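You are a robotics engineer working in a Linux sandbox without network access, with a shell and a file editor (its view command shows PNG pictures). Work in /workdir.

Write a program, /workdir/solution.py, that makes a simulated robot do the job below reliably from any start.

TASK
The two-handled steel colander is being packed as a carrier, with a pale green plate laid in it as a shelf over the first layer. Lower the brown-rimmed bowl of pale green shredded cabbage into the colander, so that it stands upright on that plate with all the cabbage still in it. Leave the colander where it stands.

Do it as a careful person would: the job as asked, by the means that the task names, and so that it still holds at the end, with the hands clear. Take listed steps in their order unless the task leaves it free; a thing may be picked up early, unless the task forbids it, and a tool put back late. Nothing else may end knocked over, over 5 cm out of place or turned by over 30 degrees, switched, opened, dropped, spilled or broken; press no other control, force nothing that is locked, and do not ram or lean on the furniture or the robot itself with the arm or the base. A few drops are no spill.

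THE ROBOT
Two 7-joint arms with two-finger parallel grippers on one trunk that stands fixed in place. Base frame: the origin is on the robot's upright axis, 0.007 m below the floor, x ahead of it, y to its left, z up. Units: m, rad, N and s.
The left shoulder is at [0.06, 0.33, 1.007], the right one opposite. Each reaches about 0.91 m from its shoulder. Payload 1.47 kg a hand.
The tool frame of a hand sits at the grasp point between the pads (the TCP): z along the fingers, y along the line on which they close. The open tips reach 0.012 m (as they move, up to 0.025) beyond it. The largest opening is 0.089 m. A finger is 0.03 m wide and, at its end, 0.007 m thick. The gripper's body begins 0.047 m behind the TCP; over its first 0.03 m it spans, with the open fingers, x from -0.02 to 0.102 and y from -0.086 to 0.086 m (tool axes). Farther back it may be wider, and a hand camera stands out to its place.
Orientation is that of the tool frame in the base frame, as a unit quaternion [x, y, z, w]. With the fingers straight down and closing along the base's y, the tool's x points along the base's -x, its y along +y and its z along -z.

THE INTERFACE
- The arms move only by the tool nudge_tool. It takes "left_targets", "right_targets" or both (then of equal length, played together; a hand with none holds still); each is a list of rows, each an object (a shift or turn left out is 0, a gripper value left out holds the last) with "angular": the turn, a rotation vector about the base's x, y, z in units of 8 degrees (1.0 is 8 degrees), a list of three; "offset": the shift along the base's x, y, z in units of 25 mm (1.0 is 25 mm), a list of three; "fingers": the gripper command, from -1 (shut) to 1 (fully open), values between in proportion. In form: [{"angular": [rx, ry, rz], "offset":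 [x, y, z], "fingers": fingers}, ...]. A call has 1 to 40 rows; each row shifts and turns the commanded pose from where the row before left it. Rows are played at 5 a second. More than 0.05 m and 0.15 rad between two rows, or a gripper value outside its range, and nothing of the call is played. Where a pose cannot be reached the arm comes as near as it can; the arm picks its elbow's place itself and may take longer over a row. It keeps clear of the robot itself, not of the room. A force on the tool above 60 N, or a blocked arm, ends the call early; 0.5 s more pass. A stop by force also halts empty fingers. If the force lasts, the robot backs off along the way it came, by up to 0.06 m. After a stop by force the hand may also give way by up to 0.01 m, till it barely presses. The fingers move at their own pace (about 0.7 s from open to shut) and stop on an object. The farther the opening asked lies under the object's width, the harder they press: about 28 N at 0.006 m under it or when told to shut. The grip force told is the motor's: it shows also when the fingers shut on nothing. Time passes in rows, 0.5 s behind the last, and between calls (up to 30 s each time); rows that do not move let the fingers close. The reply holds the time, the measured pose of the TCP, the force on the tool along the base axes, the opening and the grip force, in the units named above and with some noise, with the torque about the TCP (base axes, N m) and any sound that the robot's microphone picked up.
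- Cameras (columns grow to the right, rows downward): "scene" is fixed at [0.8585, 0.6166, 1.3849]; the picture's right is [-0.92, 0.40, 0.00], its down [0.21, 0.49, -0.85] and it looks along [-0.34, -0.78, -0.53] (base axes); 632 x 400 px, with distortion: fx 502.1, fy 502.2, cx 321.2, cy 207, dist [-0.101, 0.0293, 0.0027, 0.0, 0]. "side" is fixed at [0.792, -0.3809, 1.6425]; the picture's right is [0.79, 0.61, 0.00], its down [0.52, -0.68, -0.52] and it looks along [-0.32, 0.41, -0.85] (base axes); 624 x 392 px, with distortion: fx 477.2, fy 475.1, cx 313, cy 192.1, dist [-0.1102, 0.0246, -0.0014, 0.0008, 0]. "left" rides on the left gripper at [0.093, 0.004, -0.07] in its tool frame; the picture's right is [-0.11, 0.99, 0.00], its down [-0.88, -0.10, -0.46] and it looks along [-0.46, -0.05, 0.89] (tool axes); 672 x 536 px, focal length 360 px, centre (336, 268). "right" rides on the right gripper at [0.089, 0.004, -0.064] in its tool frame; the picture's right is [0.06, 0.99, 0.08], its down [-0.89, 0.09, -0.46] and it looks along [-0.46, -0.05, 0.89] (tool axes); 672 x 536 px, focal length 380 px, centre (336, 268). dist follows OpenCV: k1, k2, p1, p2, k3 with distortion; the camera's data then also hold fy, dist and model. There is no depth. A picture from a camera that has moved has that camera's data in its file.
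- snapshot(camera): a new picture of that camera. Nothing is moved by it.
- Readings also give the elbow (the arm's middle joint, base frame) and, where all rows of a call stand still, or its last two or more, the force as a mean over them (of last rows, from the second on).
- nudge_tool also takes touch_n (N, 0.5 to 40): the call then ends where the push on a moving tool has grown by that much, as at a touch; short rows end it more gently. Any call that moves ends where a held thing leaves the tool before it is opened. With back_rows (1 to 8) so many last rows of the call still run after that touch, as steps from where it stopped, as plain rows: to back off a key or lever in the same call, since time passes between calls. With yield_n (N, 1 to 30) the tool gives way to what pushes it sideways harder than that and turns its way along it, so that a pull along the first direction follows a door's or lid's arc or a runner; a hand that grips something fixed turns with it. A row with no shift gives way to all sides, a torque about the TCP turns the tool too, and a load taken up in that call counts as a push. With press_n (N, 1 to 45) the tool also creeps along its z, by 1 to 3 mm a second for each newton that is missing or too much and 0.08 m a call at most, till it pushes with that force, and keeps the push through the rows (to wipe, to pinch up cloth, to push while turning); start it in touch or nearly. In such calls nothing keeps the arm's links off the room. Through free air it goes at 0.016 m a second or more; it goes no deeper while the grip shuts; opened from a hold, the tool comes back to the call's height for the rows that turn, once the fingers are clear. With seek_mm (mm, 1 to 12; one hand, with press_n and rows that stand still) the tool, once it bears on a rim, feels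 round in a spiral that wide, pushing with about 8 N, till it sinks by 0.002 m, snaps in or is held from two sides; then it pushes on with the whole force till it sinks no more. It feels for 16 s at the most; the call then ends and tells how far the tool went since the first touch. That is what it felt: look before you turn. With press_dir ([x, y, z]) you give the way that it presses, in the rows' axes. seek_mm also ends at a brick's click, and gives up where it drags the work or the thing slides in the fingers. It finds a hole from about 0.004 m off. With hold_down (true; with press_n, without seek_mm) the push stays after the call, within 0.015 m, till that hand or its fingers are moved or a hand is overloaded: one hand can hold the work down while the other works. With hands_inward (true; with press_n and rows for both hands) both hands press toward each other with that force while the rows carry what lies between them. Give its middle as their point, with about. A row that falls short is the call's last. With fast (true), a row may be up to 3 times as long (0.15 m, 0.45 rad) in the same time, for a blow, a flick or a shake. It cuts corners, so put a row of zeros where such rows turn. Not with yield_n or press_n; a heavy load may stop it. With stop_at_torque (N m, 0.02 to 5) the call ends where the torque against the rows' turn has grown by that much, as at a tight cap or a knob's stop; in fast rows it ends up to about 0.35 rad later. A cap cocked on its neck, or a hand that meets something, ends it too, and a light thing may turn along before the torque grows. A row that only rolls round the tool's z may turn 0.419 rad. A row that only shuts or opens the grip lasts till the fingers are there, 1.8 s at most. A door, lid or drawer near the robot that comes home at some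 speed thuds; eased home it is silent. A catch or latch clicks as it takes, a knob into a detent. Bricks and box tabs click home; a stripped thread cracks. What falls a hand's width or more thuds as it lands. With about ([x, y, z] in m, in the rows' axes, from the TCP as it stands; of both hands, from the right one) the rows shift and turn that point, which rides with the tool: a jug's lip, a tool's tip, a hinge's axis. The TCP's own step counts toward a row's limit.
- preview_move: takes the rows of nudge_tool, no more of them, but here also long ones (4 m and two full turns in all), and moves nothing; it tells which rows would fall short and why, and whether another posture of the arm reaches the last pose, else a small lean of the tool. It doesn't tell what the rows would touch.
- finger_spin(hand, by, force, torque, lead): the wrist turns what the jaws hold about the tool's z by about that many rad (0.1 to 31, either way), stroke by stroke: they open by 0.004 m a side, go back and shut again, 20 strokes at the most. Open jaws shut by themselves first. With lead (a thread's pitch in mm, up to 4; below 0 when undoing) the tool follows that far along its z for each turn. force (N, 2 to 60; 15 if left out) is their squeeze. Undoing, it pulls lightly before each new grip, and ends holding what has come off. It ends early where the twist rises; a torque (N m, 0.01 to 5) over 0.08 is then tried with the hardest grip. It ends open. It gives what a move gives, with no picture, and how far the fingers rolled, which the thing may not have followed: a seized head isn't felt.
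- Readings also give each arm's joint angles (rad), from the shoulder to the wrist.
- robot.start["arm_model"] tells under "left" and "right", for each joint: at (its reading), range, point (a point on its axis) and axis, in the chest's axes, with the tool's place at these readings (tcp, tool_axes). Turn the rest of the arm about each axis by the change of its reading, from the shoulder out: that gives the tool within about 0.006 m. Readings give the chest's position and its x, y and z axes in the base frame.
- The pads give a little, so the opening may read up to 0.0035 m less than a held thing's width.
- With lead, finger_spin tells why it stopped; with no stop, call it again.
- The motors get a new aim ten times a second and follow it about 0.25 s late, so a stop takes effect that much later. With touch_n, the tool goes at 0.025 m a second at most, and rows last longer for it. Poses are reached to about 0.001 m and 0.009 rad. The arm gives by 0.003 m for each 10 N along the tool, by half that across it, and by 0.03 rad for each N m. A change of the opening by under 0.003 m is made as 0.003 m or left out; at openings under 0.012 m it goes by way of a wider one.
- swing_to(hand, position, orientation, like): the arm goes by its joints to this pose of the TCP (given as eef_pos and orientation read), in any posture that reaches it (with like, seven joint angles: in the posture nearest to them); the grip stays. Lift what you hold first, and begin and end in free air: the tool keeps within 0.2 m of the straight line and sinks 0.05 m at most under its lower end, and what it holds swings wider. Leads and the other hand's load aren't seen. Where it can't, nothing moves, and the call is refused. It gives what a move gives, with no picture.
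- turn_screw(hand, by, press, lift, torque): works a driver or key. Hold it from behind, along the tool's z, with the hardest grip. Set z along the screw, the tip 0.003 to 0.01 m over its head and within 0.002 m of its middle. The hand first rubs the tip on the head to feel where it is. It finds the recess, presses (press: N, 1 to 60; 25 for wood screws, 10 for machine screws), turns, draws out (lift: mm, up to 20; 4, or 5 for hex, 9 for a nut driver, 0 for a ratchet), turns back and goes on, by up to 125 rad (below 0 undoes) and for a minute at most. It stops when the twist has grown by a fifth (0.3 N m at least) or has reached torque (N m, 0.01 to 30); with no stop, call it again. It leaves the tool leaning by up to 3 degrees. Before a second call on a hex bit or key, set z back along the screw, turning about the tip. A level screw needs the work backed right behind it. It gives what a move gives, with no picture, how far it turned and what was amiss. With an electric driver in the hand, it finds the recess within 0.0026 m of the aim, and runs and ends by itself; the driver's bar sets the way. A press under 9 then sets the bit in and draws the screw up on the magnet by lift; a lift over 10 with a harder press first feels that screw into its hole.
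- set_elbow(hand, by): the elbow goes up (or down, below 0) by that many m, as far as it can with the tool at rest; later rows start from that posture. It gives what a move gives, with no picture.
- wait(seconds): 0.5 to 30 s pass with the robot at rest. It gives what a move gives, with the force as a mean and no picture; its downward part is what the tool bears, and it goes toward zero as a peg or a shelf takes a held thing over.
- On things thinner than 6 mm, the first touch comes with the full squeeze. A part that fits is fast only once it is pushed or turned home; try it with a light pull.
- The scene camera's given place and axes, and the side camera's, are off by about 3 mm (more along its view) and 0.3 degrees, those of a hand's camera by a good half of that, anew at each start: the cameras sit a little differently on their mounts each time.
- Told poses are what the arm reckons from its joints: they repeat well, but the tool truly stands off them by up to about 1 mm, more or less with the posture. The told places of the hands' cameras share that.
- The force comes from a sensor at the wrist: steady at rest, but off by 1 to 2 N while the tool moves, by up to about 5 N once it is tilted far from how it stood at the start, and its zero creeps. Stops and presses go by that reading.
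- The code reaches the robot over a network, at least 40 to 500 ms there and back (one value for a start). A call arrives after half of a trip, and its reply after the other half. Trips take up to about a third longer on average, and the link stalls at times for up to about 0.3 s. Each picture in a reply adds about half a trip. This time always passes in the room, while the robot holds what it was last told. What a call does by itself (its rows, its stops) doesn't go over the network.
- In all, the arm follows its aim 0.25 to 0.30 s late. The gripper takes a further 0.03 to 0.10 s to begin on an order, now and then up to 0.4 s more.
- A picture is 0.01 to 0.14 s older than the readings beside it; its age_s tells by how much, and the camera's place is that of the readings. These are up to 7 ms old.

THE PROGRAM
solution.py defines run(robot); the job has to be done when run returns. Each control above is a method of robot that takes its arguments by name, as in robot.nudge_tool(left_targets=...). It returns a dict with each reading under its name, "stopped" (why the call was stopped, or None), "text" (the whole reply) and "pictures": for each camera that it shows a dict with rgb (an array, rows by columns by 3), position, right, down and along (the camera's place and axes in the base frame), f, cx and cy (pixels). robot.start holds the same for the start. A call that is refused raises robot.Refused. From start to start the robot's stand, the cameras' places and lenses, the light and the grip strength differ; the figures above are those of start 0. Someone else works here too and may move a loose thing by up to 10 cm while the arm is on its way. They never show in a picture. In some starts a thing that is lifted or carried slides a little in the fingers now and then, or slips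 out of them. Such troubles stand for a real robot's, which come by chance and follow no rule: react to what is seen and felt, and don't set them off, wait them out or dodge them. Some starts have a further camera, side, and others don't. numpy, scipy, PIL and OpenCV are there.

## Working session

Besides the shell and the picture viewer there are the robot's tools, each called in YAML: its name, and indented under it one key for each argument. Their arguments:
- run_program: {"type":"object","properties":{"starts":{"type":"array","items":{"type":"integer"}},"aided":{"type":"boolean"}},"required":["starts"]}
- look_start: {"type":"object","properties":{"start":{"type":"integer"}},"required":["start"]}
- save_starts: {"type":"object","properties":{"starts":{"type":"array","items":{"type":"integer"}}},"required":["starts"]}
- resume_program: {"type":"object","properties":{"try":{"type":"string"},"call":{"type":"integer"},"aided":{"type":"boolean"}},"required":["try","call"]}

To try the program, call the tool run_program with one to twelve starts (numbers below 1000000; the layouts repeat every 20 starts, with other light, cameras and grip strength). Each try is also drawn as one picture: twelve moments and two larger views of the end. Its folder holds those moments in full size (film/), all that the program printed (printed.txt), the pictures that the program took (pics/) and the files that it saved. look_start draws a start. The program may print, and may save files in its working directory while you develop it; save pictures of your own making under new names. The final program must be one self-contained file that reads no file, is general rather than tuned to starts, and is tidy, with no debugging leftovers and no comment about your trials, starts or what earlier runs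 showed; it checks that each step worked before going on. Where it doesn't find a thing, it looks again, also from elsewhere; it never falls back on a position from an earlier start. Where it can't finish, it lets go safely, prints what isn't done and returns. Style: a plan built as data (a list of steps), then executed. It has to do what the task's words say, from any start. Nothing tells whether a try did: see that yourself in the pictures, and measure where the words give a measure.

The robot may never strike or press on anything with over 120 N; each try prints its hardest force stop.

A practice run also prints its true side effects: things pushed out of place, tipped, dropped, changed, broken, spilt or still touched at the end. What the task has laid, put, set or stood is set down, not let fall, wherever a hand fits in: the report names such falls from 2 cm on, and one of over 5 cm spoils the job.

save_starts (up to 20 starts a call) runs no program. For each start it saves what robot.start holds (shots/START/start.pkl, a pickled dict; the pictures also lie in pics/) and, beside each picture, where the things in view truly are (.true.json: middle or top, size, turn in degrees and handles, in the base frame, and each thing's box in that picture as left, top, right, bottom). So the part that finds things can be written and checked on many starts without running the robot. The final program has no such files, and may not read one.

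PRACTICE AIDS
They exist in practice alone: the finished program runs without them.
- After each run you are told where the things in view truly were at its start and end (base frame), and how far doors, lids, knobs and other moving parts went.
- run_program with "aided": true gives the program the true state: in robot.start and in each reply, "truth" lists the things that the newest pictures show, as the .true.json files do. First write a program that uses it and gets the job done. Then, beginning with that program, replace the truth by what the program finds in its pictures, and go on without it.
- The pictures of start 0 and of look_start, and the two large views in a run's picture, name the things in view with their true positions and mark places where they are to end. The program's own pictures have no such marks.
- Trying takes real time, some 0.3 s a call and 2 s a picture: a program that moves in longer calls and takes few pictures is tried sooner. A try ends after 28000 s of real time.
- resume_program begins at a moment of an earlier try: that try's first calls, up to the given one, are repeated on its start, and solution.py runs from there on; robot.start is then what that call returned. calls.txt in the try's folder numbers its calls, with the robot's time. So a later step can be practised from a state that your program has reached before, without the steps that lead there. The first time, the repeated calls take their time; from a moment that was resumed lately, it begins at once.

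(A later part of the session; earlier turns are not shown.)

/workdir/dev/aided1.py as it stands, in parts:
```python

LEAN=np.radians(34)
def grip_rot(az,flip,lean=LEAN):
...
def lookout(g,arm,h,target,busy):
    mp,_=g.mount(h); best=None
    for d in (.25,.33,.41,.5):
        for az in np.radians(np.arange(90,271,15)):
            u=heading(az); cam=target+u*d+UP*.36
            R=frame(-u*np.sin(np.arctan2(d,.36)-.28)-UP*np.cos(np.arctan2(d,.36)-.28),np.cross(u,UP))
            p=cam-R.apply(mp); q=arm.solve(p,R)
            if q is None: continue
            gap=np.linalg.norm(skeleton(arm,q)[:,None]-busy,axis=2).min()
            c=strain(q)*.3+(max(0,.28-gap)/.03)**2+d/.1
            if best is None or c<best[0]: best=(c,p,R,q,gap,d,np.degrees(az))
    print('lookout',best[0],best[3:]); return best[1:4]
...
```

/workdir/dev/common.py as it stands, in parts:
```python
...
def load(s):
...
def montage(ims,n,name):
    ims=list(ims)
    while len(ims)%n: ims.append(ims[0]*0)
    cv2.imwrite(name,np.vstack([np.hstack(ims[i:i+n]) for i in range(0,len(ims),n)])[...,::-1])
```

View /workdir/dev/z.png

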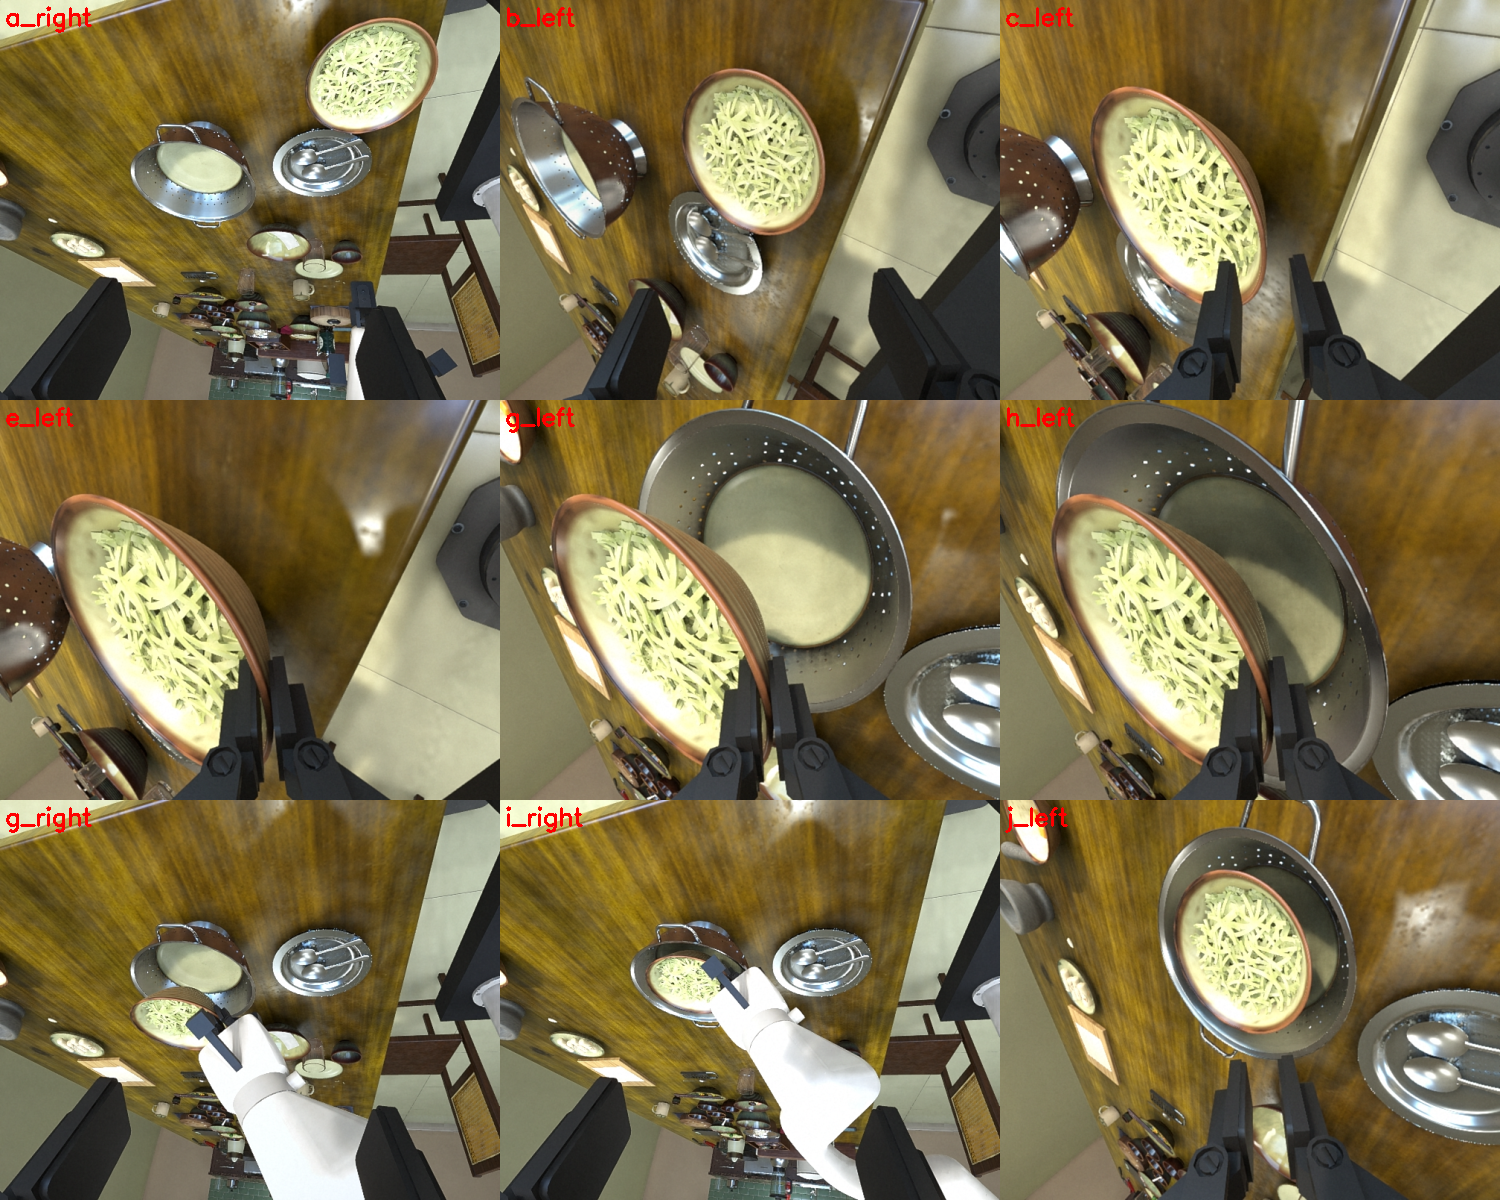

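```bash
cd /workdir; cat > dev/quiet.py <<'E'
import builtins
def print(*a):
    with open('log.txt','a') as f: builtins.print(*a,file=f)
E
sed -i 's/^LEAN=np.radians(34)/LEAN=np.radians(35)/; s/arctan2(d,.36)-.28/arctan2(d,.36)-.36/g' dev/aided1.py; cat dev/quiet.py dev/lib0.py dev/aided1.py > solution.py
```

```text
(no output)
```

run_program:
  starts: [1,2,3,4,5,6,7,8,9,11,14,16]
  aided: true

```text
start 1: the program ran to its end; ended at 47 s after 42 calls; force stops 0; side effects: none; picture: runs/006_start1/film.png
truly, at the start (base frame, m): cabbage bowl middle [0.409, -0.074, 0.784], turned 96.0 degrees; side plate middle [0.717, 0.061, 0.812], turned 49.0 degrees; shredded cabbage middle [0.388, -0.117, 0.784], turned 96.0 degrees; shredded cabbage middle [0.439, -0.112, 0.783], turned 96.0 degrees; shredded cabbage middle [0.368, -0.091, 0.784], turned 96.0 degrees; shredded cabbage middle [0.453, -0.082, 0.784], turned 96.0 degrees; shredded cabbage middle [0.409, -0.074, 0.783], turned 96.0 degrees; serving spoon middle [0.453, 0.156, 0.768], turned -5.0 degrees; shredded cabbage middle [0.368, -0.045, 0.784], turned 96.0 degrees; steel plate middle [0.478, 0.142, 0.766], turned 38.0 degrees; shredded cabbage middle [0.443, -0.038, 0.784], turned 96.0 degrees; serving spoon middle [0.449, 0.105, 0.768], turned -6.0 degrees; steel plate middle [0.478, 0.142, 0.762], turned 38.0 degrees; shredded cabbage middle [0.405, -0.03, 0.784], turned 96.0 degrees; colander middle [0.715, 0.065, 0.813], turned 99.0 degrees; rice paper bowl middle [0.607, 0.426, 0.783], turned 93.0 degrees
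truly, at the end (base frame, m): cabbage bowl middle [0.725, 0.062, 0.842], turned 96.0 degrees; side plate middle [0.718, 0.061, 0.812], turned 50.0 degrees; shredded cabbage middle [0.684, 0.045, 0.841], turned 95.0 degrees; shredded cabbage middle [0.685, 0.09, 0.841], turned 96.0 degrees; shredded cabbage middle [0.703, 0.02, 0.841], turned 96.0 degrees; shredded cabbage middle [0.724, 0.062, 0.841], turned 96.0 degrees; shredded cabbage middle [0.72, 0.104, 0.841], turned 97.0 degrees; shredded cabbage middle [0.754, 0.024, 0.841], turned 96.0 degrees; shredded cabbage middle [0.758, 0.097, 0.84], turned 96.0 degrees; shredded cabbage middle [0.768, 0.053, 0.841], turned 96.0 degrees; colander middle [0.715, 0.065, 0.813], turned 99.0 degrees; serving spoon middle [0.449, 0.105, 0.768], turned -6.0 degrees; steel plate middle [0.478, 0.142, 0.766], turned 38.0 degrees; serving spoon middle [0.453, 0.156, 0.768], turned -5.0 degrees; steel plate middle [0.478, 0.142, 0.762], turned 38.0 degrees

start 2: the program ran to its end; ended at 51 s after 42 calls; force stops 0; side effects: none; picture: runs/006_start2/film.png
truly, at the start (base frame, m): cabbage bowl middle [0.433, -0.056, 0.8], turned 76.0 degrees; side plate middle [0.727, 0.072, 0.828], turned 93.0 degrees; shredded cabbage middle [0.398, -0.09, 0.799], turned 76.0 degrees; shredded cabbage middle [0.448, -0.102, 0.799], turned 76.0 degrees; shredded cabbage middle [0.388, -0.058, 0.799], turned 76.0 degrees; shredded cabbage middle [0.433, -0.057, 0.799], turned 76.0 degrees; shredded cabbage middle [0.471, -0.079, 0.799], turned 76.0 degrees; shredded cabbage middle [0.404, -0.015, 0.799], turned 76.0 degrees; shredded cabbage middle [0.477, -0.034, 0.799], turned 76.0 degrees; shredded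 cabbage middle [0.444, -0.014, 0.799], turned 76.0 degrees; serving spoon middle [0.47, 0.136, 0.783], turned 89.0 degrees; steel plate middle [0.482, 0.16, 0.781], turned 131.0 degrees; steel plate middle [0.482, 0.16, 0.777], turned 131.0 degrees; serving spoon middle [0.519, 0.134, 0.783], turned 88.0 degrees; rice paper bowl middle [0.607, 0.438, 0.799], turned 94.0 degrees; rice bowl middle [0.409, 0.517, 0.793], turned 53.0 degrees
truly, at the end (base frame, m): cabbage bowl middle [0.733, 0.074, 0.858], turned 77.0 degrees; side plate middle [0.727, 0.072, 0.828], turned 93.0 degrees; shredded cabbage middle [0.689, 0.071, 0.857], turned 77.0 degrees; shredded cabbage middle [0.699, 0.041, 0.856], turned 77.0 degrees; shredded cabbage middle [0.704, 0.114, 0.857], turned 76.0 degrees; shredded cabbage middle [0.733, 0.073, 0.857], turned 77.0 degrees; shredded cabbage middle [0.749, 0.029, 0.857], turned 78.0 degrees; shredded cabbage middle [0.743, 0.116, 0.857], turned 76.0 degrees; shredded cabbage middle [0.771, 0.052, 0.857], turned 78.0 degrees; shredded cabbage middle [0.776, 0.097, 0.856], turned 76.0 degrees; colander middle [0.727, 0.072, 0.829], turned 98.0 degrees; serving spoon middle [0.519, 0.134, 0.783], turned 88.0 degrees; steel plate middle [0.482, 0.16, 0.781], turned 131.0 degrees; serving spoon middle [0.47, 0.136, 0.783], turned 89.0 degrees; steel plate middle [0.482, 0.16, 0.777], turned 131.0 degrees

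start 3: the program ran to its end; ended at 52 s after 42 calls; force stops 0; side effects: none; picture: runs/006_start3/film.png
truly, at the start (base frame, m): cabbage bowl middle [0.334, -0.028, 0.785], turned 87.0 degrees; side plate middle [0.629, 0.072, 0.813], turned 25.0 degrees; shredded cabbage middle [0.358, -0.07, 0.784], turned 88.0 degrees; shredded cabbage middle [0.376, -0.043, 0.784], turned 88.0 degrees; shredded cabbage middle [0.306, -0.068, 0.784], turned 87.0 degrees; serving spoon middle [0.444, 0.161, 0.77], turned 91.0 degrees; shredded cabbage middle [0.373, 0.002, 0.784], turned 87.0 degrees; shredded cabbage middle [0.334, -0.029, 0.784], turned 87.0 degrees; serving spoon middle [0.389, 0.159, 0.77], turned 92.0 degrees; steel plate middle [0.4, 0.187, 0.768], turned 134.0 degrees; steel plate middle [0.4, 0.187, 0.763], turned 134.0 degrees; shredded cabbage middle [0.291, -0.039, 0.784], turned 87.0 degrees; shredded cabbage middle [0.336, 0.015, 0.784], turned 87.0 degrees; shredded cabbage middle [0.298, 0.006, 0.784], turned 87.0 degrees; colander middle [0.624, 0.077, 0.814], turned 78.0 degrees; rice paper bowl middle [0.538, 0.458, 0.783], turned 91.0 degrees
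truly, at the end (base frame, m): cabbage bowl middle [0.63, 0.079, 0.843], turned 87.0 degrees; side plate middle [0.629, 0.072, 0.813], turned 25.0 degrees; shredded cabbage middle [0.587, 0.068, 0.842], turned 86.0 degrees; shredded cabbage middle [0.602, 0.04, 0.842], turned 87.0 degrees; shredded cabbage middle [0.595, 0.112, 0.841], turned 87.0 degrees; shredded cabbage middle [0.63, 0.078, 0.842], turned 87.0 degrees; shredded cabbage middle [0.653, 0.037, 0.842], turned 87.0 degrees; shredded cabbage middle [0.632, 0.121, 0.842], turned 87.0 degrees; shredded cabbage middle [0.671, 0.063, 0.842], turned 87.0 degrees; shredded cabbage middle [0.668, 0.108, 0.841], turned 87.0 degrees; colander middle [0.624, 0.077, 0.814], turned 78.0 degrees; serving spoon middle [0.444, 0.161, 0.77], turned 91.0 degrees; steel plate middle [0.4, 0.187, 0.768], turned 134.0 degrees; serving spoon middle [0.389, 0.159, 0.77], turned 92.0 degrees; steel plate middle [0.4, 0.187, 0.763], turned 134.0 degrees

start 4: the program ran to its end; ended at 54 s after 42 calls; force stops 0; side effects: none; picture: runs/006_start4/film.png
truly, at the start (base frame, m): cabbage bowl middle [0.382, -0.074, 0.803], turned 111.0 degrees; side plate middle [0.67, 0.072, 0.831], turned -159.0 degrees; shredded cabbage middle [0.372, -0.122, 0.803], turned 111.0 degrees; shredded cabbage middle [0.346, -0.101, 0.803], turned 111.0 degrees; serving spoon middle [0.403, 0.149, 0.786], turned -1.0 degrees; shredded cabbage middle [0.42, -0.103, 0.802], turned 111.0 degrees; steel plate middle [0.427, 0.137, 0.784], turned 42.0 degrees; serving spoon middle [0.402, 0.1, 0.786], turned -1.0 degrees; shredded cabbage middle [0.382, -0.074, 0.802], turned 111.0 degrees; shredded cabbage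 middle [0.335, -0.057, 0.803], turned 110.0 degrees; steel plate middle [0.427, 0.137, 0.78], turned 42.0 degrees; shredded cabbage middle [0.426, -0.071, 0.803], turned 111.0 degrees; shredded cabbage middle [0.366, -0.033, 0.803], turned 111.0 degrees; shredded cabbage middle [0.405, -0.031, 0.803], turned 111.0 degrees; colander middle [0.666, 0.068, 0.832], turned 92.0 degrees; rice paper bowl middle [0.547, 0.42, 0.802], turned 95.0 degrees
truly, at the end (base frame, m): cabbage bowl middle [0.673, 0.068, 0.861], turned 110.0 degrees; side plate middle [0.67, 0.072, 0.831], turned -159.0 degrees; shredded cabbage middle [0.638, 0.041, 0.86], turned 110.0 degrees; shredded cabbage middle [0.627, 0.086, 0.86], turned 110.0 degrees; shredded cabbage middle [0.663, 0.022, 0.86], turned 111.0 degrees; shredded cabbage middle [0.658, 0.109, 0.86], turned 110.0 degrees; shredded cabbage middle [0.673, 0.068, 0.86], turned 110.0 degrees; shredded cabbage middle [0.712, 0.039, 0.86], turned 111.0 degrees; shredded cabbage middle [0.696, 0.11, 0.859], turned 110.0 degrees; shredded cabbage middle [0.717, 0.07, 0.86], turned 111.0 degrees; colander middle [0.666, 0.068, 0.832], turned 92.0 degrees; serving spoon middle [0.402, 0.1, 0.786], turned -1.0 degrees; steel plate middle [0.427, 0.137, 0.784], turned 42.0 degrees; serving spoon middle [0.403, 0.149, 0.786], turned -1.0 degrees; steel plate middle [0.427, 0.137, 0.78], turned 42.0 degrees

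start 5: the program ran to its end; ended at 63 s after 42 calls; force stops 0; side effects: none; picture: runs/006_start5/film.png
truly, at the start (base frame, m): cabbage bowl middle [0.306, -0.052, 0.785], turned 74.0 degrees; side plate middle [0.63, 0.059, 0.813], turned 136.0 degrees; shredded cabbage middle [0.319, -0.099, 0.784], turned 74.0 degrees; shredded cabbage middle [0.343, -0.077, 0.784], turned 74.0 degrees; shredded cabbage middle [0.27, -0.085, 0.784], turned 74.0 degrees; shredded cabbage middle [0.351, -0.032, 0.784], turned 74.0 degrees; shredded cabbage middle [0.306, -0.053, 0.783], turned 74.0 degrees; serving spoon middle [0.369, 0.144, 0.768], turned 75.0 degrees; serving spoon middle [0.418, 0.131, 0.769], turned 74.0 degrees; shredded cabbage middle [0.261, -0.053, 0.784], turned 74.0 degrees; shredded cabbage middle [0.318, -0.01, 0.784], turned 74.0 degrees; steel plate middle [0.387, 0.165, 0.767], turned 117.0 degrees; steel plate middle [0.387, 0.165, 0.762], turned 117.0 degrees; shredded cabbage middle [0.279, -0.011, 0.784], turned 74.0 degrees; colander middle [0.63, 0.055, 0.813], turned 80.0 degrees; rice paper bowl middle [0.555, 0.426, 0.783], turned 86.0 degrees
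truly, at the end (base frame, m): cabbage bowl middle [0.637, 0.059, 0.843], turned 74.0 degrees; side plate middle [0.63, 0.059, 0.812], turned 136.0 degrees; shredded cabbage middle [0.593, 0.058, 0.841], turned 73.0 degrees; shredded cabbage middle [0.601, 0.027, 0.841], turned 74.0 degrees; shredded cabbage middle [0.611, 0.1, 0.841], turned 72.0 degrees; shredded cabbage middle [0.636, 0.058, 0.841], turned 74.0 degrees; shredded cabbage middle [0.65, 0.013, 0.841], turned 74.0 degrees; shredded cabbage middle [0.649, 0.1, 0.842], turned 73.0 degrees; shredded cabbage middle [0.673, 0.035, 0.842], turned 75.0 degrees; shredded cabbage middle [0.68, 0.079, 0.841], turned 74.0 degrees; colander middle [0.63, 0.055, 0.813], turned 80.0 degrees; serving spoon middle [0.418, 0.131, 0.769], turned 74.0 degrees; steel plate middle [0.387, 0.165, 0.767], turned 117.0 degrees; serving spoon middle [0.369, 0.144, 0.768], turned 75.0 degrees; steel plate middle [0.387, 0.165, 0.762], turned 117.0 degrees

start 6: the program ran to its end; ended at 46 s after 42 calls; force stops 0; side effects: none; picture: runs/006_start6/film.png
truly, at the start (base frame, m): cabbage bowl middle [0.312, 0.001, 0.79], turned 101.0 degrees; side plate middle [0.619, 0.129, 0.818], turned -150.0 degrees; serving spoon middle [0.398, 0.172, 0.773], turned 58.0 degrees; serving spoon middle [0.356, 0.197, 0.773], turned 59.0 degrees; steel plate middle [0.379, 0.212, 0.771], turned 101.0 degrees; steel plate middle [0.379, 0.212, 0.767], turned 101.0 degrees; shredded cabbage middle [0.345, -0.034, 0.789], turned 101.0 degrees; shredded cabbage middle [0.356, -0.004, 0.789], turned 101.0 degrees; shredded cabbage middle [0.294, -0.045, 0.789], turned 101.0 degrees; shredded cabbage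 middle [0.312, 0.001, 0.789], turned 101.0 degrees; shredded cabbage middle [0.342, 0.04, 0.789], turned 101.0 degrees; shredded cabbage middle [0.272, -0.02, 0.789], turned 101.0 degrees; shredded cabbage middle [0.303, 0.044, 0.789], turned 101.0 degrees; colander middle [0.619, 0.129, 0.818], turned 85.0 degrees; shredded cabbage middle [0.268, 0.026, 0.789], turned 101.0 degrees; rice paper bowl middle [0.505, 0.489, 0.788], turned 93.0 degrees
truly, at the end (base frame, m): cabbage bowl middle [0.626, 0.134, 0.848], turned 101.0 degrees; side plate middle [0.619, 0.129, 0.817], turned -150.0 degrees; shredded cabbage middle [0.588, 0.114, 0.846], turned 101.0 degrees; shredded cabbage middle [0.61, 0.089, 0.846], turned 102.0 degrees; shredded cabbage middle [0.584, 0.159, 0.846], turned 100.0 degrees; shredded cabbage middle [0.627, 0.134, 0.847], turned 101.0 degrees; shredded cabbage middle [0.659, 0.1, 0.846], turned 102.0 degrees; shredded cabbage middle [0.618, 0.176, 0.846], turned 101.0 degrees; shredded cabbage middle [0.67, 0.13, 0.847], turned 102.0 degrees; shredded cabbage middle [0.656, 0.172, 0.846], turned 102.0 degrees; colander middle [0.619, 0.129, 0.818], turned 85.0 degrees; serving spoon middle [0.398, 0.172, 0.773], turned 58.0 degrees; steel plate middle [0.379, 0.212, 0.771], turned 101.0 degrees; steel plate middle [0.379, 0.212, 0.767], turned 101.0 degrees; serving spoon middle [0.356, 0.197, 0.773], turned 59.0 degrees

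start 7: the program ran to its end; ended at 48 s after 42 calls; force stops 0; side effects: none; picture: runs/006_start7/film.png
truly, at the start (base frame, m): cabbage bowl middle [0.4, -0.025, 0.797], turned 84.0 degrees; side plate middle [0.721, 0.064, 0.825], turned 174.0 degrees; shredded cabbage middle [0.421, -0.068, 0.797], turned 84.0 degrees; shredded cabbage middle [0.441, -0.043, 0.797], turned 84.0 degrees; shredded cabbage middle [0.37, -0.063, 0.797], turned 84.0 degrees; shredded cabbage middle [0.4, -0.025, 0.796], turned 84.0 degrees; shredded cabbage middle [0.441, 0.003, 0.797], turned 84.0 degrees; shredded cabbage middle [0.356, -0.033, 0.797], turned 84.0 degrees; shredded cabbage middle [0.405, 0.019, 0.797], turned 84.0 degrees; shredded cabbage middle [0.366, 0.012, 0.797], turned 83.0 degrees; serving spoon middle [0.455, 0.177, 0.781], turned 15.0 degrees; steel plate middle [0.483, 0.172, 0.779], turned 57.0 degrees; steel plate middle [0.483, 0.172, 0.775], turned 57.0 degrees; serving spoon middle [0.468, 0.127, 0.781], turned 14.0 degrees; colander middle [0.72, 0.059, 0.826], turned 89.0 degrees
truly, at the end (base frame, m): cabbage bowl middle [0.726, 0.065, 0.855], turned 84.0 degrees; side plate middle [0.721, 0.064, 0.825], turned 174.0 degrees; shredded cabbage middle [0.683, 0.057, 0.854], turned 84.0 degrees; shredded cabbage middle [0.697, 0.027, 0.854], turned 84.0 degrees; shredded cabbage middle [0.693, 0.102, 0.854], turned 83.0 degrees; shredded cabbage middle [0.726, 0.065, 0.854], turned 84.0 degrees; shredded cabbage middle [0.748, 0.022, 0.854], turned 84.0 degrees; shredded cabbage middle [0.731, 0.109, 0.854], turned 84.0 degrees; shredded cabbage middle [0.767, 0.048, 0.854], turned 84.0 degrees; shredded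 cabbage middle [0.767, 0.093, 0.854], turned 84.0 degrees; colander middle [0.72, 0.059, 0.826], turned 89.0 degrees; serving spoon middle [0.468, 0.127, 0.781], turned 14.0 degrees; steel plate middle [0.483, 0.172, 0.779], turned 57.0 degrees; serving spoon middle [0.455, 0.177, 0.781], turned 15.0 degrees; steel plate middle [0.483, 0.172, 0.775], turned 57.0 degrees

start 8: the program ran to its end; ended at 49 s after 42 calls; force stops 0; side effects: none; picture: runs/006_start8/film.png
truly, at the start (base frame, m): cabbage bowl middle [0.503, 0.071, 0.798], turned 63.0 degrees; side plate middle [0.818, -0.063, 0.826], turned -136.0 degrees; shredded cabbage middle [0.484, 0.117, 0.798], turned 63.0 degrees; shredded cabbage middle [0.459, 0.079, 0.798], turned 63.0 degrees; shredded cabbage middle [0.522, 0.11, 0.798], turned 63.0 degrees; shredded cabbage middle [0.503, 0.071, 0.798], turned 63.0 degrees; shredded cabbage middle [0.461, 0.046, 0.798], turned 63.0 degrees; shredded cabbage middle [0.551, 0.083, 0.798], turned 63.0 degrees; shredded cabbage middle [0.507, 0.023, 0.798], turned 64.0 degrees; shredded cabbage middle [0.535, 0.04, 0.798], turned 64.0 degrees; serving spoon middle [0.655, 0.149, 0.782], turned -25.0 degrees; steel plate middle [0.694, 0.174, 0.78], turned 18.0 degrees; serving spoon middle [0.676, 0.195, 0.782], turned -24.0 degrees; steel plate middle [0.694, 0.174, 0.776], turned 18.0 degrees
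truly, at the end (base frame, m): cabbage bowl middle [0.827, -0.066, 0.856], turned 65.0 degrees; side plate middle [0.818, -0.063, 0.826], turned -136.0 degrees; shredded cabbage middle [0.784, -0.058, 0.856], turned 64.0 degrees; shredded cabbage middle [0.808, -0.02, 0.855], turned 64.0 degrees; shredded cabbage middle [0.786, -0.09, 0.855], turned 64.0 degrees; shredded cabbage middle [0.827, -0.066, 0.856], turned 64.0 degrees; shredded cabbage middle [0.845, -0.027, 0.855], turned 65.0 degrees; shredded cabbage middle [0.832, -0.113, 0.855], turned 64.0 degrees; shredded cabbage middle [0.874, -0.053, 0.855], turned 65.0 degrees; shredded cabbage middle [0.859, -0.095, 0.855], turned 65.0 degrees; colander middle [0.819, -0.068, 0.827], turned 59.0 degrees; serving spoon middle [0.655, 0.149, 0.782], turned -25.0 degrees; steel plate middle [0.694, 0.174, 0.78], turned 18.0 degrees; steel plate middle [0.694, 0.174, 0.776], turned 18.0 degrees; serving spoon middle [0.676, 0.195, 0.782], turned -24.0 degrees

start 9: the program ran to its end; ended at 64 s after 42 calls; force stops 0; side effects: colander was pushed out of place; picture: runs/006_start9/film.png
truly, at the start (base frame, m): cabbage bowl middle [0.479, -0.08, 0.788], turned 79.0 degrees; side plate middle [0.788, 0.056, 0.816], turned 112.0 degrees; shredded cabbage middle [0.497, -0.126, 0.787], turned 79.0 degrees; shredded cabbage middle [0.519, -0.102, 0.787], turned 79.0 degrees; shredded cabbage middle [0.446, -0.116, 0.787], turned 79.0 degrees; serving spoon middle [0.517, 0.1, 0.771], turned 70.0 degrees; shredded cabbage middle [0.479, -0.081, 0.787], turned 79.0 degrees; steel plate middle [0.536, 0.119, 0.769], turned 112.0 degrees; shredded cabbage middle [0.523, -0.056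, 0.787], turned 79.0 degrees; steel plate middle [0.536, 0.119, 0.764], turned 112.0 degrees; shredded cabbage middle [0.435, -0.085, 0.787], turned 79.0 degrees; serving spoon middle [0.562, 0.083, 0.771], turned 69.0 degrees; shredded cabbage middle [0.488, -0.038, 0.787], turned 79.0 degrees; shredded cabbage middle [0.449, -0.041, 0.787], turned 78.0 degrees; colander middle [0.783, 0.052, 0.816], turned 104.0 degrees
truly, at the end (base frame, m): cabbage bowl middle [0.763, 0.051, 0.788], turned 77.0 degrees; side plate middle [0.988, 0.138, 0.815], turned 117.0 degrees; shredded cabbage middle [0.719, 0.048, 0.787], turned 77.0 degrees; shredded cabbage middle [0.729, 0.017, 0.786], turned 77.0 degrees; shredded cabbage middle [0.734, 0.09, 0.786], turned 77.0 degrees; shredded cabbage middle [0.762, 0.049, 0.787], turned 76.0 degrees; shredded cabbage middle [0.778, 0.005, 0.787], turned 76.0 degrees; shredded cabbage middle [0.772, 0.093, 0.787], turned 78.0 degrees; shredded cabbage middle [0.8, 0.028, 0.786], turned 75.0 degrees; shredded cabbage middle [0.805, 0.073, 0.786], turned 76.0 degrees; serving spoon middle [0.562, 0.083, 0.771], turned 69.0 degrees; steel plate middle [0.536, 0.119, 0.769], turned 112.0 degrees; serving spoon middle [0.517, 0.1, 0.771], turned 70.0 degrees; steel plate middle [0.536, 0.119, 0.764], turned 112.0 degrees; colander middle [0.984, 0.133, 0.816], turned 109.0 degrees

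start 11: the program ran to its end; ended at 63 s after 42 calls; force stops 0; side effects: none; picture: runs/006_start11/film.png
truly, at the start (base frame, m): cabbage bowl middle [0.543, -0.079, 0.798], turned 87.0 degrees; side plate middle [0.826, 0.085, 0.826], turned -96.0 degrees; shredded cabbage middle [0.515, -0.119, 0.797], turned 87.0 degrees; shredded cabbage middle [0.5, -0.09, 0.797], turned 87.0 degrees; shredded cabbage middle [0.567, -0.122, 0.797], turned 87.0 degrees; shredded cabbage middle [0.507, -0.045, 0.797], turned 87.0 degrees; shredded cabbage middle [0.543, -0.08, 0.797], turned 87.0 degrees; shredded cabbage middle [0.585, -0.095, 0.797], turned 87.0 degrees; shredded cabbage middle [0.545, -0.036, 0.797], turned 87.0 degrees; shredded cabbage middle [0.582, -0.049, 0.797], turned 87.0 degrees; serving spoon middle [0.558, 0.124, 0.782], turned 67.0 degrees; steel plate middle [0.579, 0.143, 0.78], turned 109.0 degrees; steel plate middle [0.579, 0.143, 0.776], turned 109.0 degrees; serving spoon middle [0.606, 0.103, 0.783], turned 66.0 degrees
truly, at the end (base frame, m): cabbage bowl middle [0.83, 0.083, 0.856], turned 87.0 degrees; side plate middle [0.826, 0.085, 0.826], turned -96.0 degrees; shredded cabbage middle [0.786, 0.072, 0.855], turned 87.0 degrees; shredded cabbage middle [0.802, 0.044, 0.855], turned 87.0 degrees; shredded cabbage middle [0.794, 0.117, 0.855], turned 86.0 degrees; shredded cabbage middle [0.83, 0.082, 0.855], turned 87.0 degrees; shredded cabbage middle [0.852, 0.041, 0.855], turned 87.0 degrees; shredded cabbage middle [0.831, 0.125, 0.855], turned 88.0 degrees; shredded cabbage middle [0.871, 0.068, 0.855], turned 88.0 degrees; shredded cabbage middle [0.868, 0.112, 0.854], turned 87.0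 degrees; colander middle [0.823, 0.081, 0.827], turned 112.0 degrees; serving spoon middle [0.606, 0.103, 0.783], turned 66.0 degrees; steel plate middle [0.579, 0.143, 0.78], turned 109.0 degrees; serving spoon middle [0.558, 0.124, 0.782], turned 67.0 degrees; steel plate middle [0.579, 0.143, 0.776], turned 109.0 degrees

start 14: the program ran to its end; ended at 44 s after 42 calls; force stops 0; side effects: none; picture: runs/006_start14/film.png
truly, at the start (base frame, m): cabbage bowl middle [0.331, -0.111, 0.795], turned 76.0 degrees; side plate middle [0.653, -0.024, 0.822], turned 65.0 degrees; serving spoon middle [0.387, 0.091, 0.778], turned 16.0 degrees; steel plate middle [0.414, 0.087, 0.776], turned 59.0 degrees; serving spoon middle [0.401, 0.043, 0.778], turned 15.0 degrees; steel plate middle [0.414, 0.087, 0.772], turned 59.0 degrees; shredded cabbage middle [0.341, -0.069, 0.794], turned 76.0 degrees; shredded cabbage middle [0.375, -0.089, 0.794], turned 76.0 degrees; shredded cabbage middle [0.346, -0.157, 0.794], turned 77.0 degrees; shredded cabbage middle [0.296, -0.145, 0.794], turned 76.0 degrees; shredded cabbage middle [0.302, -0.071, 0.794], turned 76.0 degrees; shredded cabbage middle [0.369, -0.134, 0.794], turned 77.0 degrees; colander middle [0.655, -0.03, 0.823], turned 70.0 degrees; shredded cabbage middle [0.331, -0.112, 0.793], turned 76.0 degrees; shredded cabbage middle [0.286, -0.114, 0.794], turned 76.0 degrees; rice paper bowl middle [0.588, 0.35, 0.793], turned 86.0 degrees
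truly, at the end (base frame, m): cabbage bowl middle [0.331, -0.111, 0.795], turned 76.0 degrees; side plate middle [0.651, -0.025, 0.822], turned 65.0 degrees; colander middle [0.653, -0.031, 0.823], turned 70.0 degrees; shredded cabbage middle [0.375, -0.089, 0.794], turned 76.0 degrees; serving spoon middle [0.401, 0.043, 0.778], turned 15.0 degrees; shredded cabbage middle [0.369, -0.134, 0.794], turned 77.0 degrees; shredded cabbage middle [0.341, -0.069, 0.794], turned 76.0 degrees; shredded cabbage middle [0.331, -0.112, 0.793], turned 76.0 degrees; steel plate middle [0.414, 0.087, 0.776], turned 59.0 degrees; shredded cabbage middle [0.346, -0.157, 0.794], turned 77.0 degrees; serving spoon middle [0.387, 0.091, 0.778], turned 16.0 degrees; steel plate middle [0.414, 0.087, 0.772], turned 59.0 degrees; shredded cabbage middle [0.302, -0.071, 0.794], turned 76.0 degrees; shredded cabbage middle [0.296, -0.145, 0.794], turned 76.0 degrees; shredded cabbage middle [0.286, -0.114, 0.794], turned 76.0 degrees

start 16: the program ran to its end; ended at 46 s after 42 calls; force stops 0; side effects: none; picture: runs/006_start16/film.png
truly, at the start (base frame, m): cabbage bowl middle [0.326, -0.118, 0.795], turned 103.0 degrees; side plate middle [0.639, 0.004, 0.823], turned 4.0 degrees; serving spoon middle [0.376, 0.088, 0.78], turned 67.0 degrees; steel plate middle [0.398, 0.107, 0.778], turned 109.0 degrees; serving spoon middle [0.425, 0.067, 0.78], turned 66.0 degrees; shredded cabbage middle [0.36, -0.153, 0.795], turned 103.0 degrees; steel plate middle [0.398, 0.107, 0.773], turned 109.0 degrees; shredded cabbage middle [0.31, -0.164, 0.795], turned 103.0 degrees; shredded cabbage middle [0.371, -0.122, 0.795], turned 103.0 degrees; shredded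 cabbage middle [0.317, -0.076, 0.795], turned 103.0 degrees; shredded cabbage middle [0.356, -0.079, 0.795], turned 103.0 degrees; shredded cabbage middle [0.326, -0.119, 0.794], turned 103.0 degrees; shredded cabbage middle [0.287, -0.14, 0.795], turned 103.0 degrees; shredded cabbage middle [0.283, -0.095, 0.795], turned 102.0 degrees; colander middle [0.639, 0.004, 0.824], turned 100.0 degrees
truly, at the end (base frame, m): cabbage bowl middle [0.326, -0.118, 0.795], turned 103.0 degrees; side plate middle [0.637, 0.004, 0.823], turned 3.0 degrees; colander middle [0.637, 0.004, 0.824], turned 100.0 degrees; serving spoon middle [0.425, 0.067, 0.78], turned 66.0 degrees; shredded cabbage middle [0.371, -0.122, 0.795], turned 103.0 degrees; shredded cabbage middle [0.356, -0.079, 0.795], turned 103.0 degrees; shredded cabbage middle [0.36, -0.153, 0.795], turned 103.0 degrees; shredded cabbage middle [0.317, -0.076, 0.795], turned 103.0 degrees; steel plate middle [0.398, 0.107, 0.778], turned 109.0 degrees; serving spoon middle [0.376, 0.088, 0.78], turned 67.0 degrees; steel plate middle [0.398, 0.107, 0.773], turned 109.0 degrees; shredded cabbage middle [0.326, -0.119, 0.794], turned 103.0 degrees; shredded cabbage middle [0.31, -0.164, 0.795], turned 103.0 degrees; shredded cabbage middle [0.283, -0.095, 0.795], turned 102.0 degrees; shredded cabbage middle [0.287, -0.14, 0.795], turned 103.0 degrees
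```

```bash
cd /workdir; for s in 1 2 3 4 5 6 7 8 9 11 14 16; do echo $s $(grep PLAN runs/006_start$s/log.txt | cut -c1-48) $(grep -c MOVED runs/006_start$s/log.txt) $(grep -o "tilt [0-9]*" runs/006_start$s/log.txt | cut -d' ' -f2 | tr -d '\n') $(grep '^wait' runs/006_start$s/log.txt | sed -n 3p | grep -o 'F .*'); done; for s in 9 14; do echo; grep -v '^   bowl' runs/006_start$s/log.txt | cut -c1-330 | sed -n '1,4p;10,28p' | grep -v "'clock: [0-9.]*'\]$"; done; grep -h -o "'[a-z]* hand[^']*'" runs/006_start16/log.txt | head -3
```

```text
1 PLAN 0.0 left 1 [195. 195.] [[ 1.21 0.34 0. 0 0000000022222222211000 F [0.3, -0.1, -4.5] M [-0.1, 0.46, 0.01] gap 0.0053 27.0 None None
2 PLAN 0.0 left 1 [195. 195.] [[ 1.15 0.28 0. 0 0000000011111111100000 F [0.7, -0.5, -2.4] M [-0.04, 0.39, 0.06] gap 0.0053 27.0 None None
3 PLAN 0.0 left 1 [195. 195.] [[ 1.35 0.17 0. 0 0000000011111110000000 F [-0.6, 1.2, -4.6] M [-0.26, 0.35, -0.11] gap 0.0059 27.9 None None
4 PLAN 0.0 left 1 [195. 195.] [[ 1.28 0.28 0. 0 0000000000000000000000 F [0.1, 0.1, -3.9] M [-0.11, 0.34, -0.02] gap 0.0055 26.9 None None
5 PLAN 0.0 left 1 [195. 195.] [[ 1.43 0.22 0. 0 0000000011111111100000 F [0.0, 0.0, -4.6] M [-0.1, 0.42, 0.0] gap 0.0056 27.4 None None
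6 PLAN 0.0 left 1 [210. 210.] [[ 1.39 0.21 0. 0 0000000011778888800000 F [0.2, 0.5, -5.0] M [-0.28, 0.43, -0.03] gap 0.0059 20.2 None None
7 PLAN 0.0 left 1 [195. 195.] [[ 1.19 0.18 0. 0 0000000000110000000000 F [0.4, 0.2, -3.9] M [-0.12, 0.4, -0.01] gap 0.0056 25.1 None None
8 PLAN 0.0 right -1 [165. 165.] [[ 1.03 0.41 0. 0 0000000000111112200000 F [-0.1, -0.1, -2.7] M [0.07, 0.23, -0.01] gap 0.0052 26.9 None None
9 PLAN 0.0 left 1 [195. 195.] [[ 1.08 0.42 0. 0 0000000077141417171727272525000 F [0.2, -0.2, -6.3] M [-0.12, 0.52, -0.02] gap 0.0072 23.3 None None
11 PLAN 0.0 left 1 [195. 195.] [[ 0.98 0.48 0. 0 0000000000000000000000 F [0.2, 0.1, -4.2] M [-0.11, 0.42, 0.0] gap 0.006 27.8 None None
14 PLAN 0.0 left 1 [195. 195.] [[ 1.41 0.36 0. 0 0000000000000000000000 F [-0.1, 0.1, -0.1] M [-0.03, -0.03, -0.01] gap 0.0 22.6 None None
16 PLAN 0.0 left 1 [195. 195.] [[ 1.42 0.38 0. 0 0000000000000000000000 F [0.4, -1.0, 0.5] M [0.11, 0.08, 0.1] gap 0.0 22.6 None None

PLAN 0.0 left 1 [195. 195.] [[ 1.08  0.42  0.    2.02 -0.91  0.79  0.46]
 [ 1.12  0.16  0.    1.91 -0.7   1.06  0.16]
 [ 0.54  0.53  0.    1.46 -0.61  0.8  -0.41]
 [ 0.52  0.65  0.    1.54 -0.76  0.63 -0.24]]
swing | t 10.9 [0.3609, -0.1116, 0.9711] F [0.0, -0.4, 0.1] M [0.03, -0.01, 0.01] gap 0.0887 0.0 None None
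[ 1.19  0.16  0.    1.94 -0.7   1.09  0.23] [1.103, 0.157, 0.096, 1.939, -0.716, 1.089, 0.244]
go [ 0.3668 -0.1101  0.8635] | t 14.1 [0.3677, -0.11, 0.864] F [-0.6, -0.4, 0.7] M [0.03, -0.04, 0.01] gap 0.0239 0.3 None None
go [ 0.3945 -0.1026  0.8225] | t 18.0 [0.3948, -0.1023, 0.8226] F [-0.2, 0.1, 0.3] M [-0.03, -0.03, -0.04] gap 0.0239 0.1 None None
wait | t 19.3 [0.3945, -0.1024, 0.8228] F [-0.2, 0.0, 0.4] M [0.0, -0.03, -0.03] gap 0.0239 0.1 None None
grip 0.000 | t 21.8 [0.3945, -0.1026, 0.823] F [1.1, 0.6, 1.1] M [0.03, -0.01, -0.1] gap 0.0051 22.5 None None
wait | t 23.1 [0.3945, -0.1027, 0.823] F [0.5, 0.0, 0.8] M [0.05, 0.01, -0.09] gap 0.0051 22.0 None None
go [ 0.3945 -0.1027  0.838 ] | t 24.9 [0.3939, -0.1025, 0.8376] F [1.0, 0.5, -6.5] M [-0.15, 0.6, -0.01] gap 0.0072 22.7 None None
wait | t 26.3 [0.3941, -0.1023, 0.8377] F [0.2, -0.2, -6.3] M [-0.12, 0.52, -0.02] gap 0.0072 23.3 None None
go [ 0.3941 -0.1023  0.9705] | t 30.7 [0.3945, -0.1025, 0.972] F [-0.3, -0.1, -7.0] M [-0.13, 0.47, -0.02] gap 0.0091 22.7 None None

PLAN 0.0 left 1 [195. 195.] [[ 1.41  0.36  0.    2.06 -0.78  0.95  0.63]
 [ 1.44  0.12  0.    1.91 -0.64  1.27  0.38]
 [ 0.79  0.35  0.    1.67 -0.69  0.9  -0.14]
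 [ 0.77  0.48  0.    1.77 -0.82  0.73  0.04]]
swing | t 9.8 [0.213, -0.1422, 0.9781] F [-0.1, 0.2, -0.1] M [-0.02, -0.02, -0.02] gap 0.0888 0.1 None None
[ 1.51  0.15  0.    1.89 -0.62  1.29  0.44] [1.391, 0.154, 0.131, 1.895, -0.639, 1.302, 0.456]
go [ 0.2188 -0.1411  0.8705] | t 11.5 [0.2142, -0.1426, 0.9641] F [-0.1, 0.0, 0.0] M [0.0, -0.01, 0.01] gap 0.024 0.0 None None
       ([0.331, -0.111, 0.795], 0, 76.0) ([0.653, -0.024, 0.822], 0) ['clock: 11.5', 'left hand out of reach, approached as far as the arm can: row 1 (row 1: the arm would meet the other arm; short by 0.012 m and 0.0 rad)']
go [ 0.2465 -0.1336  0.8295] | t 12.6 [0.2143, -0.1425, 0.9632] F [0.0, -0.1, 0.2] M [0.0, 0.01, 0.02] gap 0.024 0.0 None None
       ([0.331, -0.111, 0.795], 0, 76.0) ([0.653, -0.024, 0.822], 0) ['clock: 12.6', 'left hand out of reach, approached as far as the arm can: row 1 (row 1: the arm would meet the other arm; short by 0.005 m and 0.0 rad)']
wait | t 13.7 [0.2142, -0.1425, 0.9633] F [0.0, 0.0, 0.0] M [0.0, 0.0, 0.01] gap 0.024 0.1 None None
grip 0.000 | t 14.9 [0.2142, -0.1425, 0.9633] F [-0.2, -0.1, 0.1] M [0.0, -0.02, 0.01] gap 0.0 22.6 None None
wait | t 16.0 [0.2143, -0.1425, 0.9633] F [-0.1, 0.0, 0.2] M [-0.01, 0.0, 0.01] gap 0.0 22.4 None None
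go [ 0.2143 -0.1425  0.9783] | t 17.4 [0.2138, -0.1419, 0.9784] F [0.0, 0.0, 0.1] M [-0.02, 0.01, 0.0] gap 0.0 23.3 None None
wait | t 18.4 [0.2138, -0.1422, 0.9783] F [-0.1, 0.1, -0.1] M [-0.03, -0.03, -0.01] gap 0.0 22.6 None None
go [ 0.2138 -0.1422  0.9775] | t 19.5 [0.214, -0.1421, 0.9774] F [-0.1, -0.1, -0.1] M [0.0, -0.03, -0.01] gap 0.0 22.6 None None
'left hand out of reach, approached as far as the arm can: row 2 (row 2: the arm would meet the other arm; short by 0.027 m and 0.0 rad)'
'left hand out of reach, approached as far as the arm can: row 1 (row 1: the arm would meet the other arm; short by 0.005 m and 0.0 rad)'
```

```bash
cd /workdir; for s in 9 6; do grep -v '^   bowl' runs/006_start$s/log.txt | cut -c1-250 | sed -n '22,37p' | paste - - | sed 's/go \[[^|]*//' | cut -c1-260; echo; done; cd dev; python3 -c "
from common import *
ims=[]
for n in ['d_left','e_left','f_left','g_left','f_right','g_right']:
    p,_,_=pickle.load(open(f'../runs/006_start9/{n}.pkl','rb')); im=cv2.resize(p['rgb'],(500,400),interpolation=cv2.INTER_AREA); cv2.putText(im,n,(5,25),0,.8,(255,0,0),2); ims.append(im)
montage(ims,3,'z.png')
"
```

```text
       ([0.479, -0.08, 0.788], 0, 79.0) ([0.788, 0.056, 0.816], 0) ['clock: 23.1']	| t 24.9 [0.3939, -0.1025, 0.8376] F [1.0, 0.5, -6.5] M [-0.15, 0.6, -0.01] gap 0.0072 22.7 None None
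       ([0.475, -0.08, 0.792], 7, 80.0) ([0.788, 0.056, 0.816], 0) ['clock: 24.9']	wait | t 26.3 [0.3941, -0.1023, 0.8377] F [0.2, -0.2, -6.3] M [-0.12, 0.52, -0.02] gap 0.0072 23.3 None None
       ([0.475, -0.08, 0.792], 7, 80.0) ([0.788, 0.056, 0.816], 0) ['clock: 26.3']	| t 30.7 [0.3945, -0.1025, 0.972] F [-0.3, -0.1, -7.0] M [-0.13, 0.47, -0.02] gap 0.0091 22.7 None None
       ([0.472, -0.081, 0.918], 14, 80.0) ([0.788, 0.056, 0.816], 0) ['clock: 30.7']	| t 36.3 [0.7096, 0.0347, 0.9685] F [-0.6, -0.4, -5.9] M [-0.09, 0.41, 0.0] gap 0.0091 22.8 None None
       ([0.785, 0.055, 0.908], 17, 80.0) ([0.946, 0.123, 0.815], 0) ['clock: 36.3']	wait | t 37.6 [0.7095, 0.0346, 0.9688] F [-0.2, 0.0, -6.3] M [-0.15, 0.51, -0.03] gap 0.0097 23.2 None None
       ([0.785, 0.055, 0.908], 17, 80.0) ([0.946, 0.123, 0.815], 0) ['clock: 37.6']	| t 42.8 [0.7094, 0.0344, 0.903] F [-0.4, -0.4, -6.5] M [-0.09, 0.43, 0.0] gap 0.0112 22.7 None None
       ([0.777, 0.053, 0.83], 27, 81.0) ([0.988, 0.138, 0.815], 0) ['clock: 42.8']	wait | t 44.2 [0.7094, 0.0345, 0.9034] F [-0.3, -0.1, -6.4] M [-0.13, 0.44, -0.02] gap 0.0112 22.8 None None
       ([0.777, 0.053, 0.831], 27, 81.0) ([0.988, 0.138, 0.815], 0) ['clock: 44.2']	| t 50.8 [0.7094, 0.0346, 0.8707] F [-0.1, 0.5, -5.2] M [-0.16, 0.45, -0.04] gap 0.0108 23.0 stopped in row 22 (left hand): the force on the tool changed by as much as was aske

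       ([0.312, 0.002, 0.79], 0, 102.0) ([0.619, 0.129, 0.818], 0) ['clock: 18.5']	| t 19.9 [0.2363, -0.0429, 0.8402] F [0.5, 0.3, -4.8] M [-0.27, 0.46, -0.01] gap 0.0059 20.4 None None
       ([0.312, 0.001, 0.805], 1, 102.0) ([0.619, 0.129, 0.818], 0) ['clock: 19.9']	wait | t 21.0 [0.2362, -0.0426, 0.8398] F [0.2, 0.5, -5.0] M [-0.28, 0.43, -0.03] gap 0.0059 20.2 None None
       ([0.312, 0.001, 0.804], 1, 102.0) ([0.619, 0.129, 0.818], 0) ['clock: 21.0']	| t 23.6 [0.2365, -0.0425, 0.9722] F [0.3, 0.4, -5.0] M [-0.26, 0.43, -0.02] gap 0.0081 21.6 None None
       ([0.311, 0.001, 0.924], 7, 102.0) ([0.619, 0.129, 0.818], 0) ['clock: 23.6']	| t 27.9 [0.5478, 0.0884, 0.9716] F [0.1, 0.5, -5.0] M [-0.28, 0.41, -0.04] gap 0.0081 20.5 None None
       ([0.622, 0.132, 0.923], 8, 102.0) ([0.619, 0.129, 0.818], 0) ['clock: 27.9']	wait | t 28.9 [0.5474, 0.0884, 0.9719] F [0.1, 0.5, -5.0] M [-0.29, 0.42, -0.05] gap 0.0081 20.8 None None
       ([0.621, 0.132, 0.923], 8, 102.0) ([0.619, 0.129, 0.818], 0) ['clock: 28.9']	| t 32.7 [0.5486, 0.0886, 0.9061] F [0.1, 0.5, -4.9] M [-0.28, 0.41, -0.03] gap 0.0081 20.7 None None
       ([0.622, 0.132, 0.858], 8, 102.0) ([0.619, 0.129, 0.818], 0) ['clock: 32.7']	wait | t 33.8 [0.5486, 0.0884, 0.9057] F [0.2, 0.4, -5.0] M [-0.27, 0.44, -0.02] gap 0.0081 20.7 None None
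       ([0.622, 0.132, 0.857], 8, 102.0) ([0.619, 0.129, 0.818], 0) ['clock: 33.8']	| t 37.7 [0.5486, 0.0881, 0.8863] F [0.4, 0.3, -2.4] M [-0.11, 0.3, -0.02] gap 0.0059 20.8 stopped in row 16 (left hand): the force on the tool changed by as much as was asked;
```

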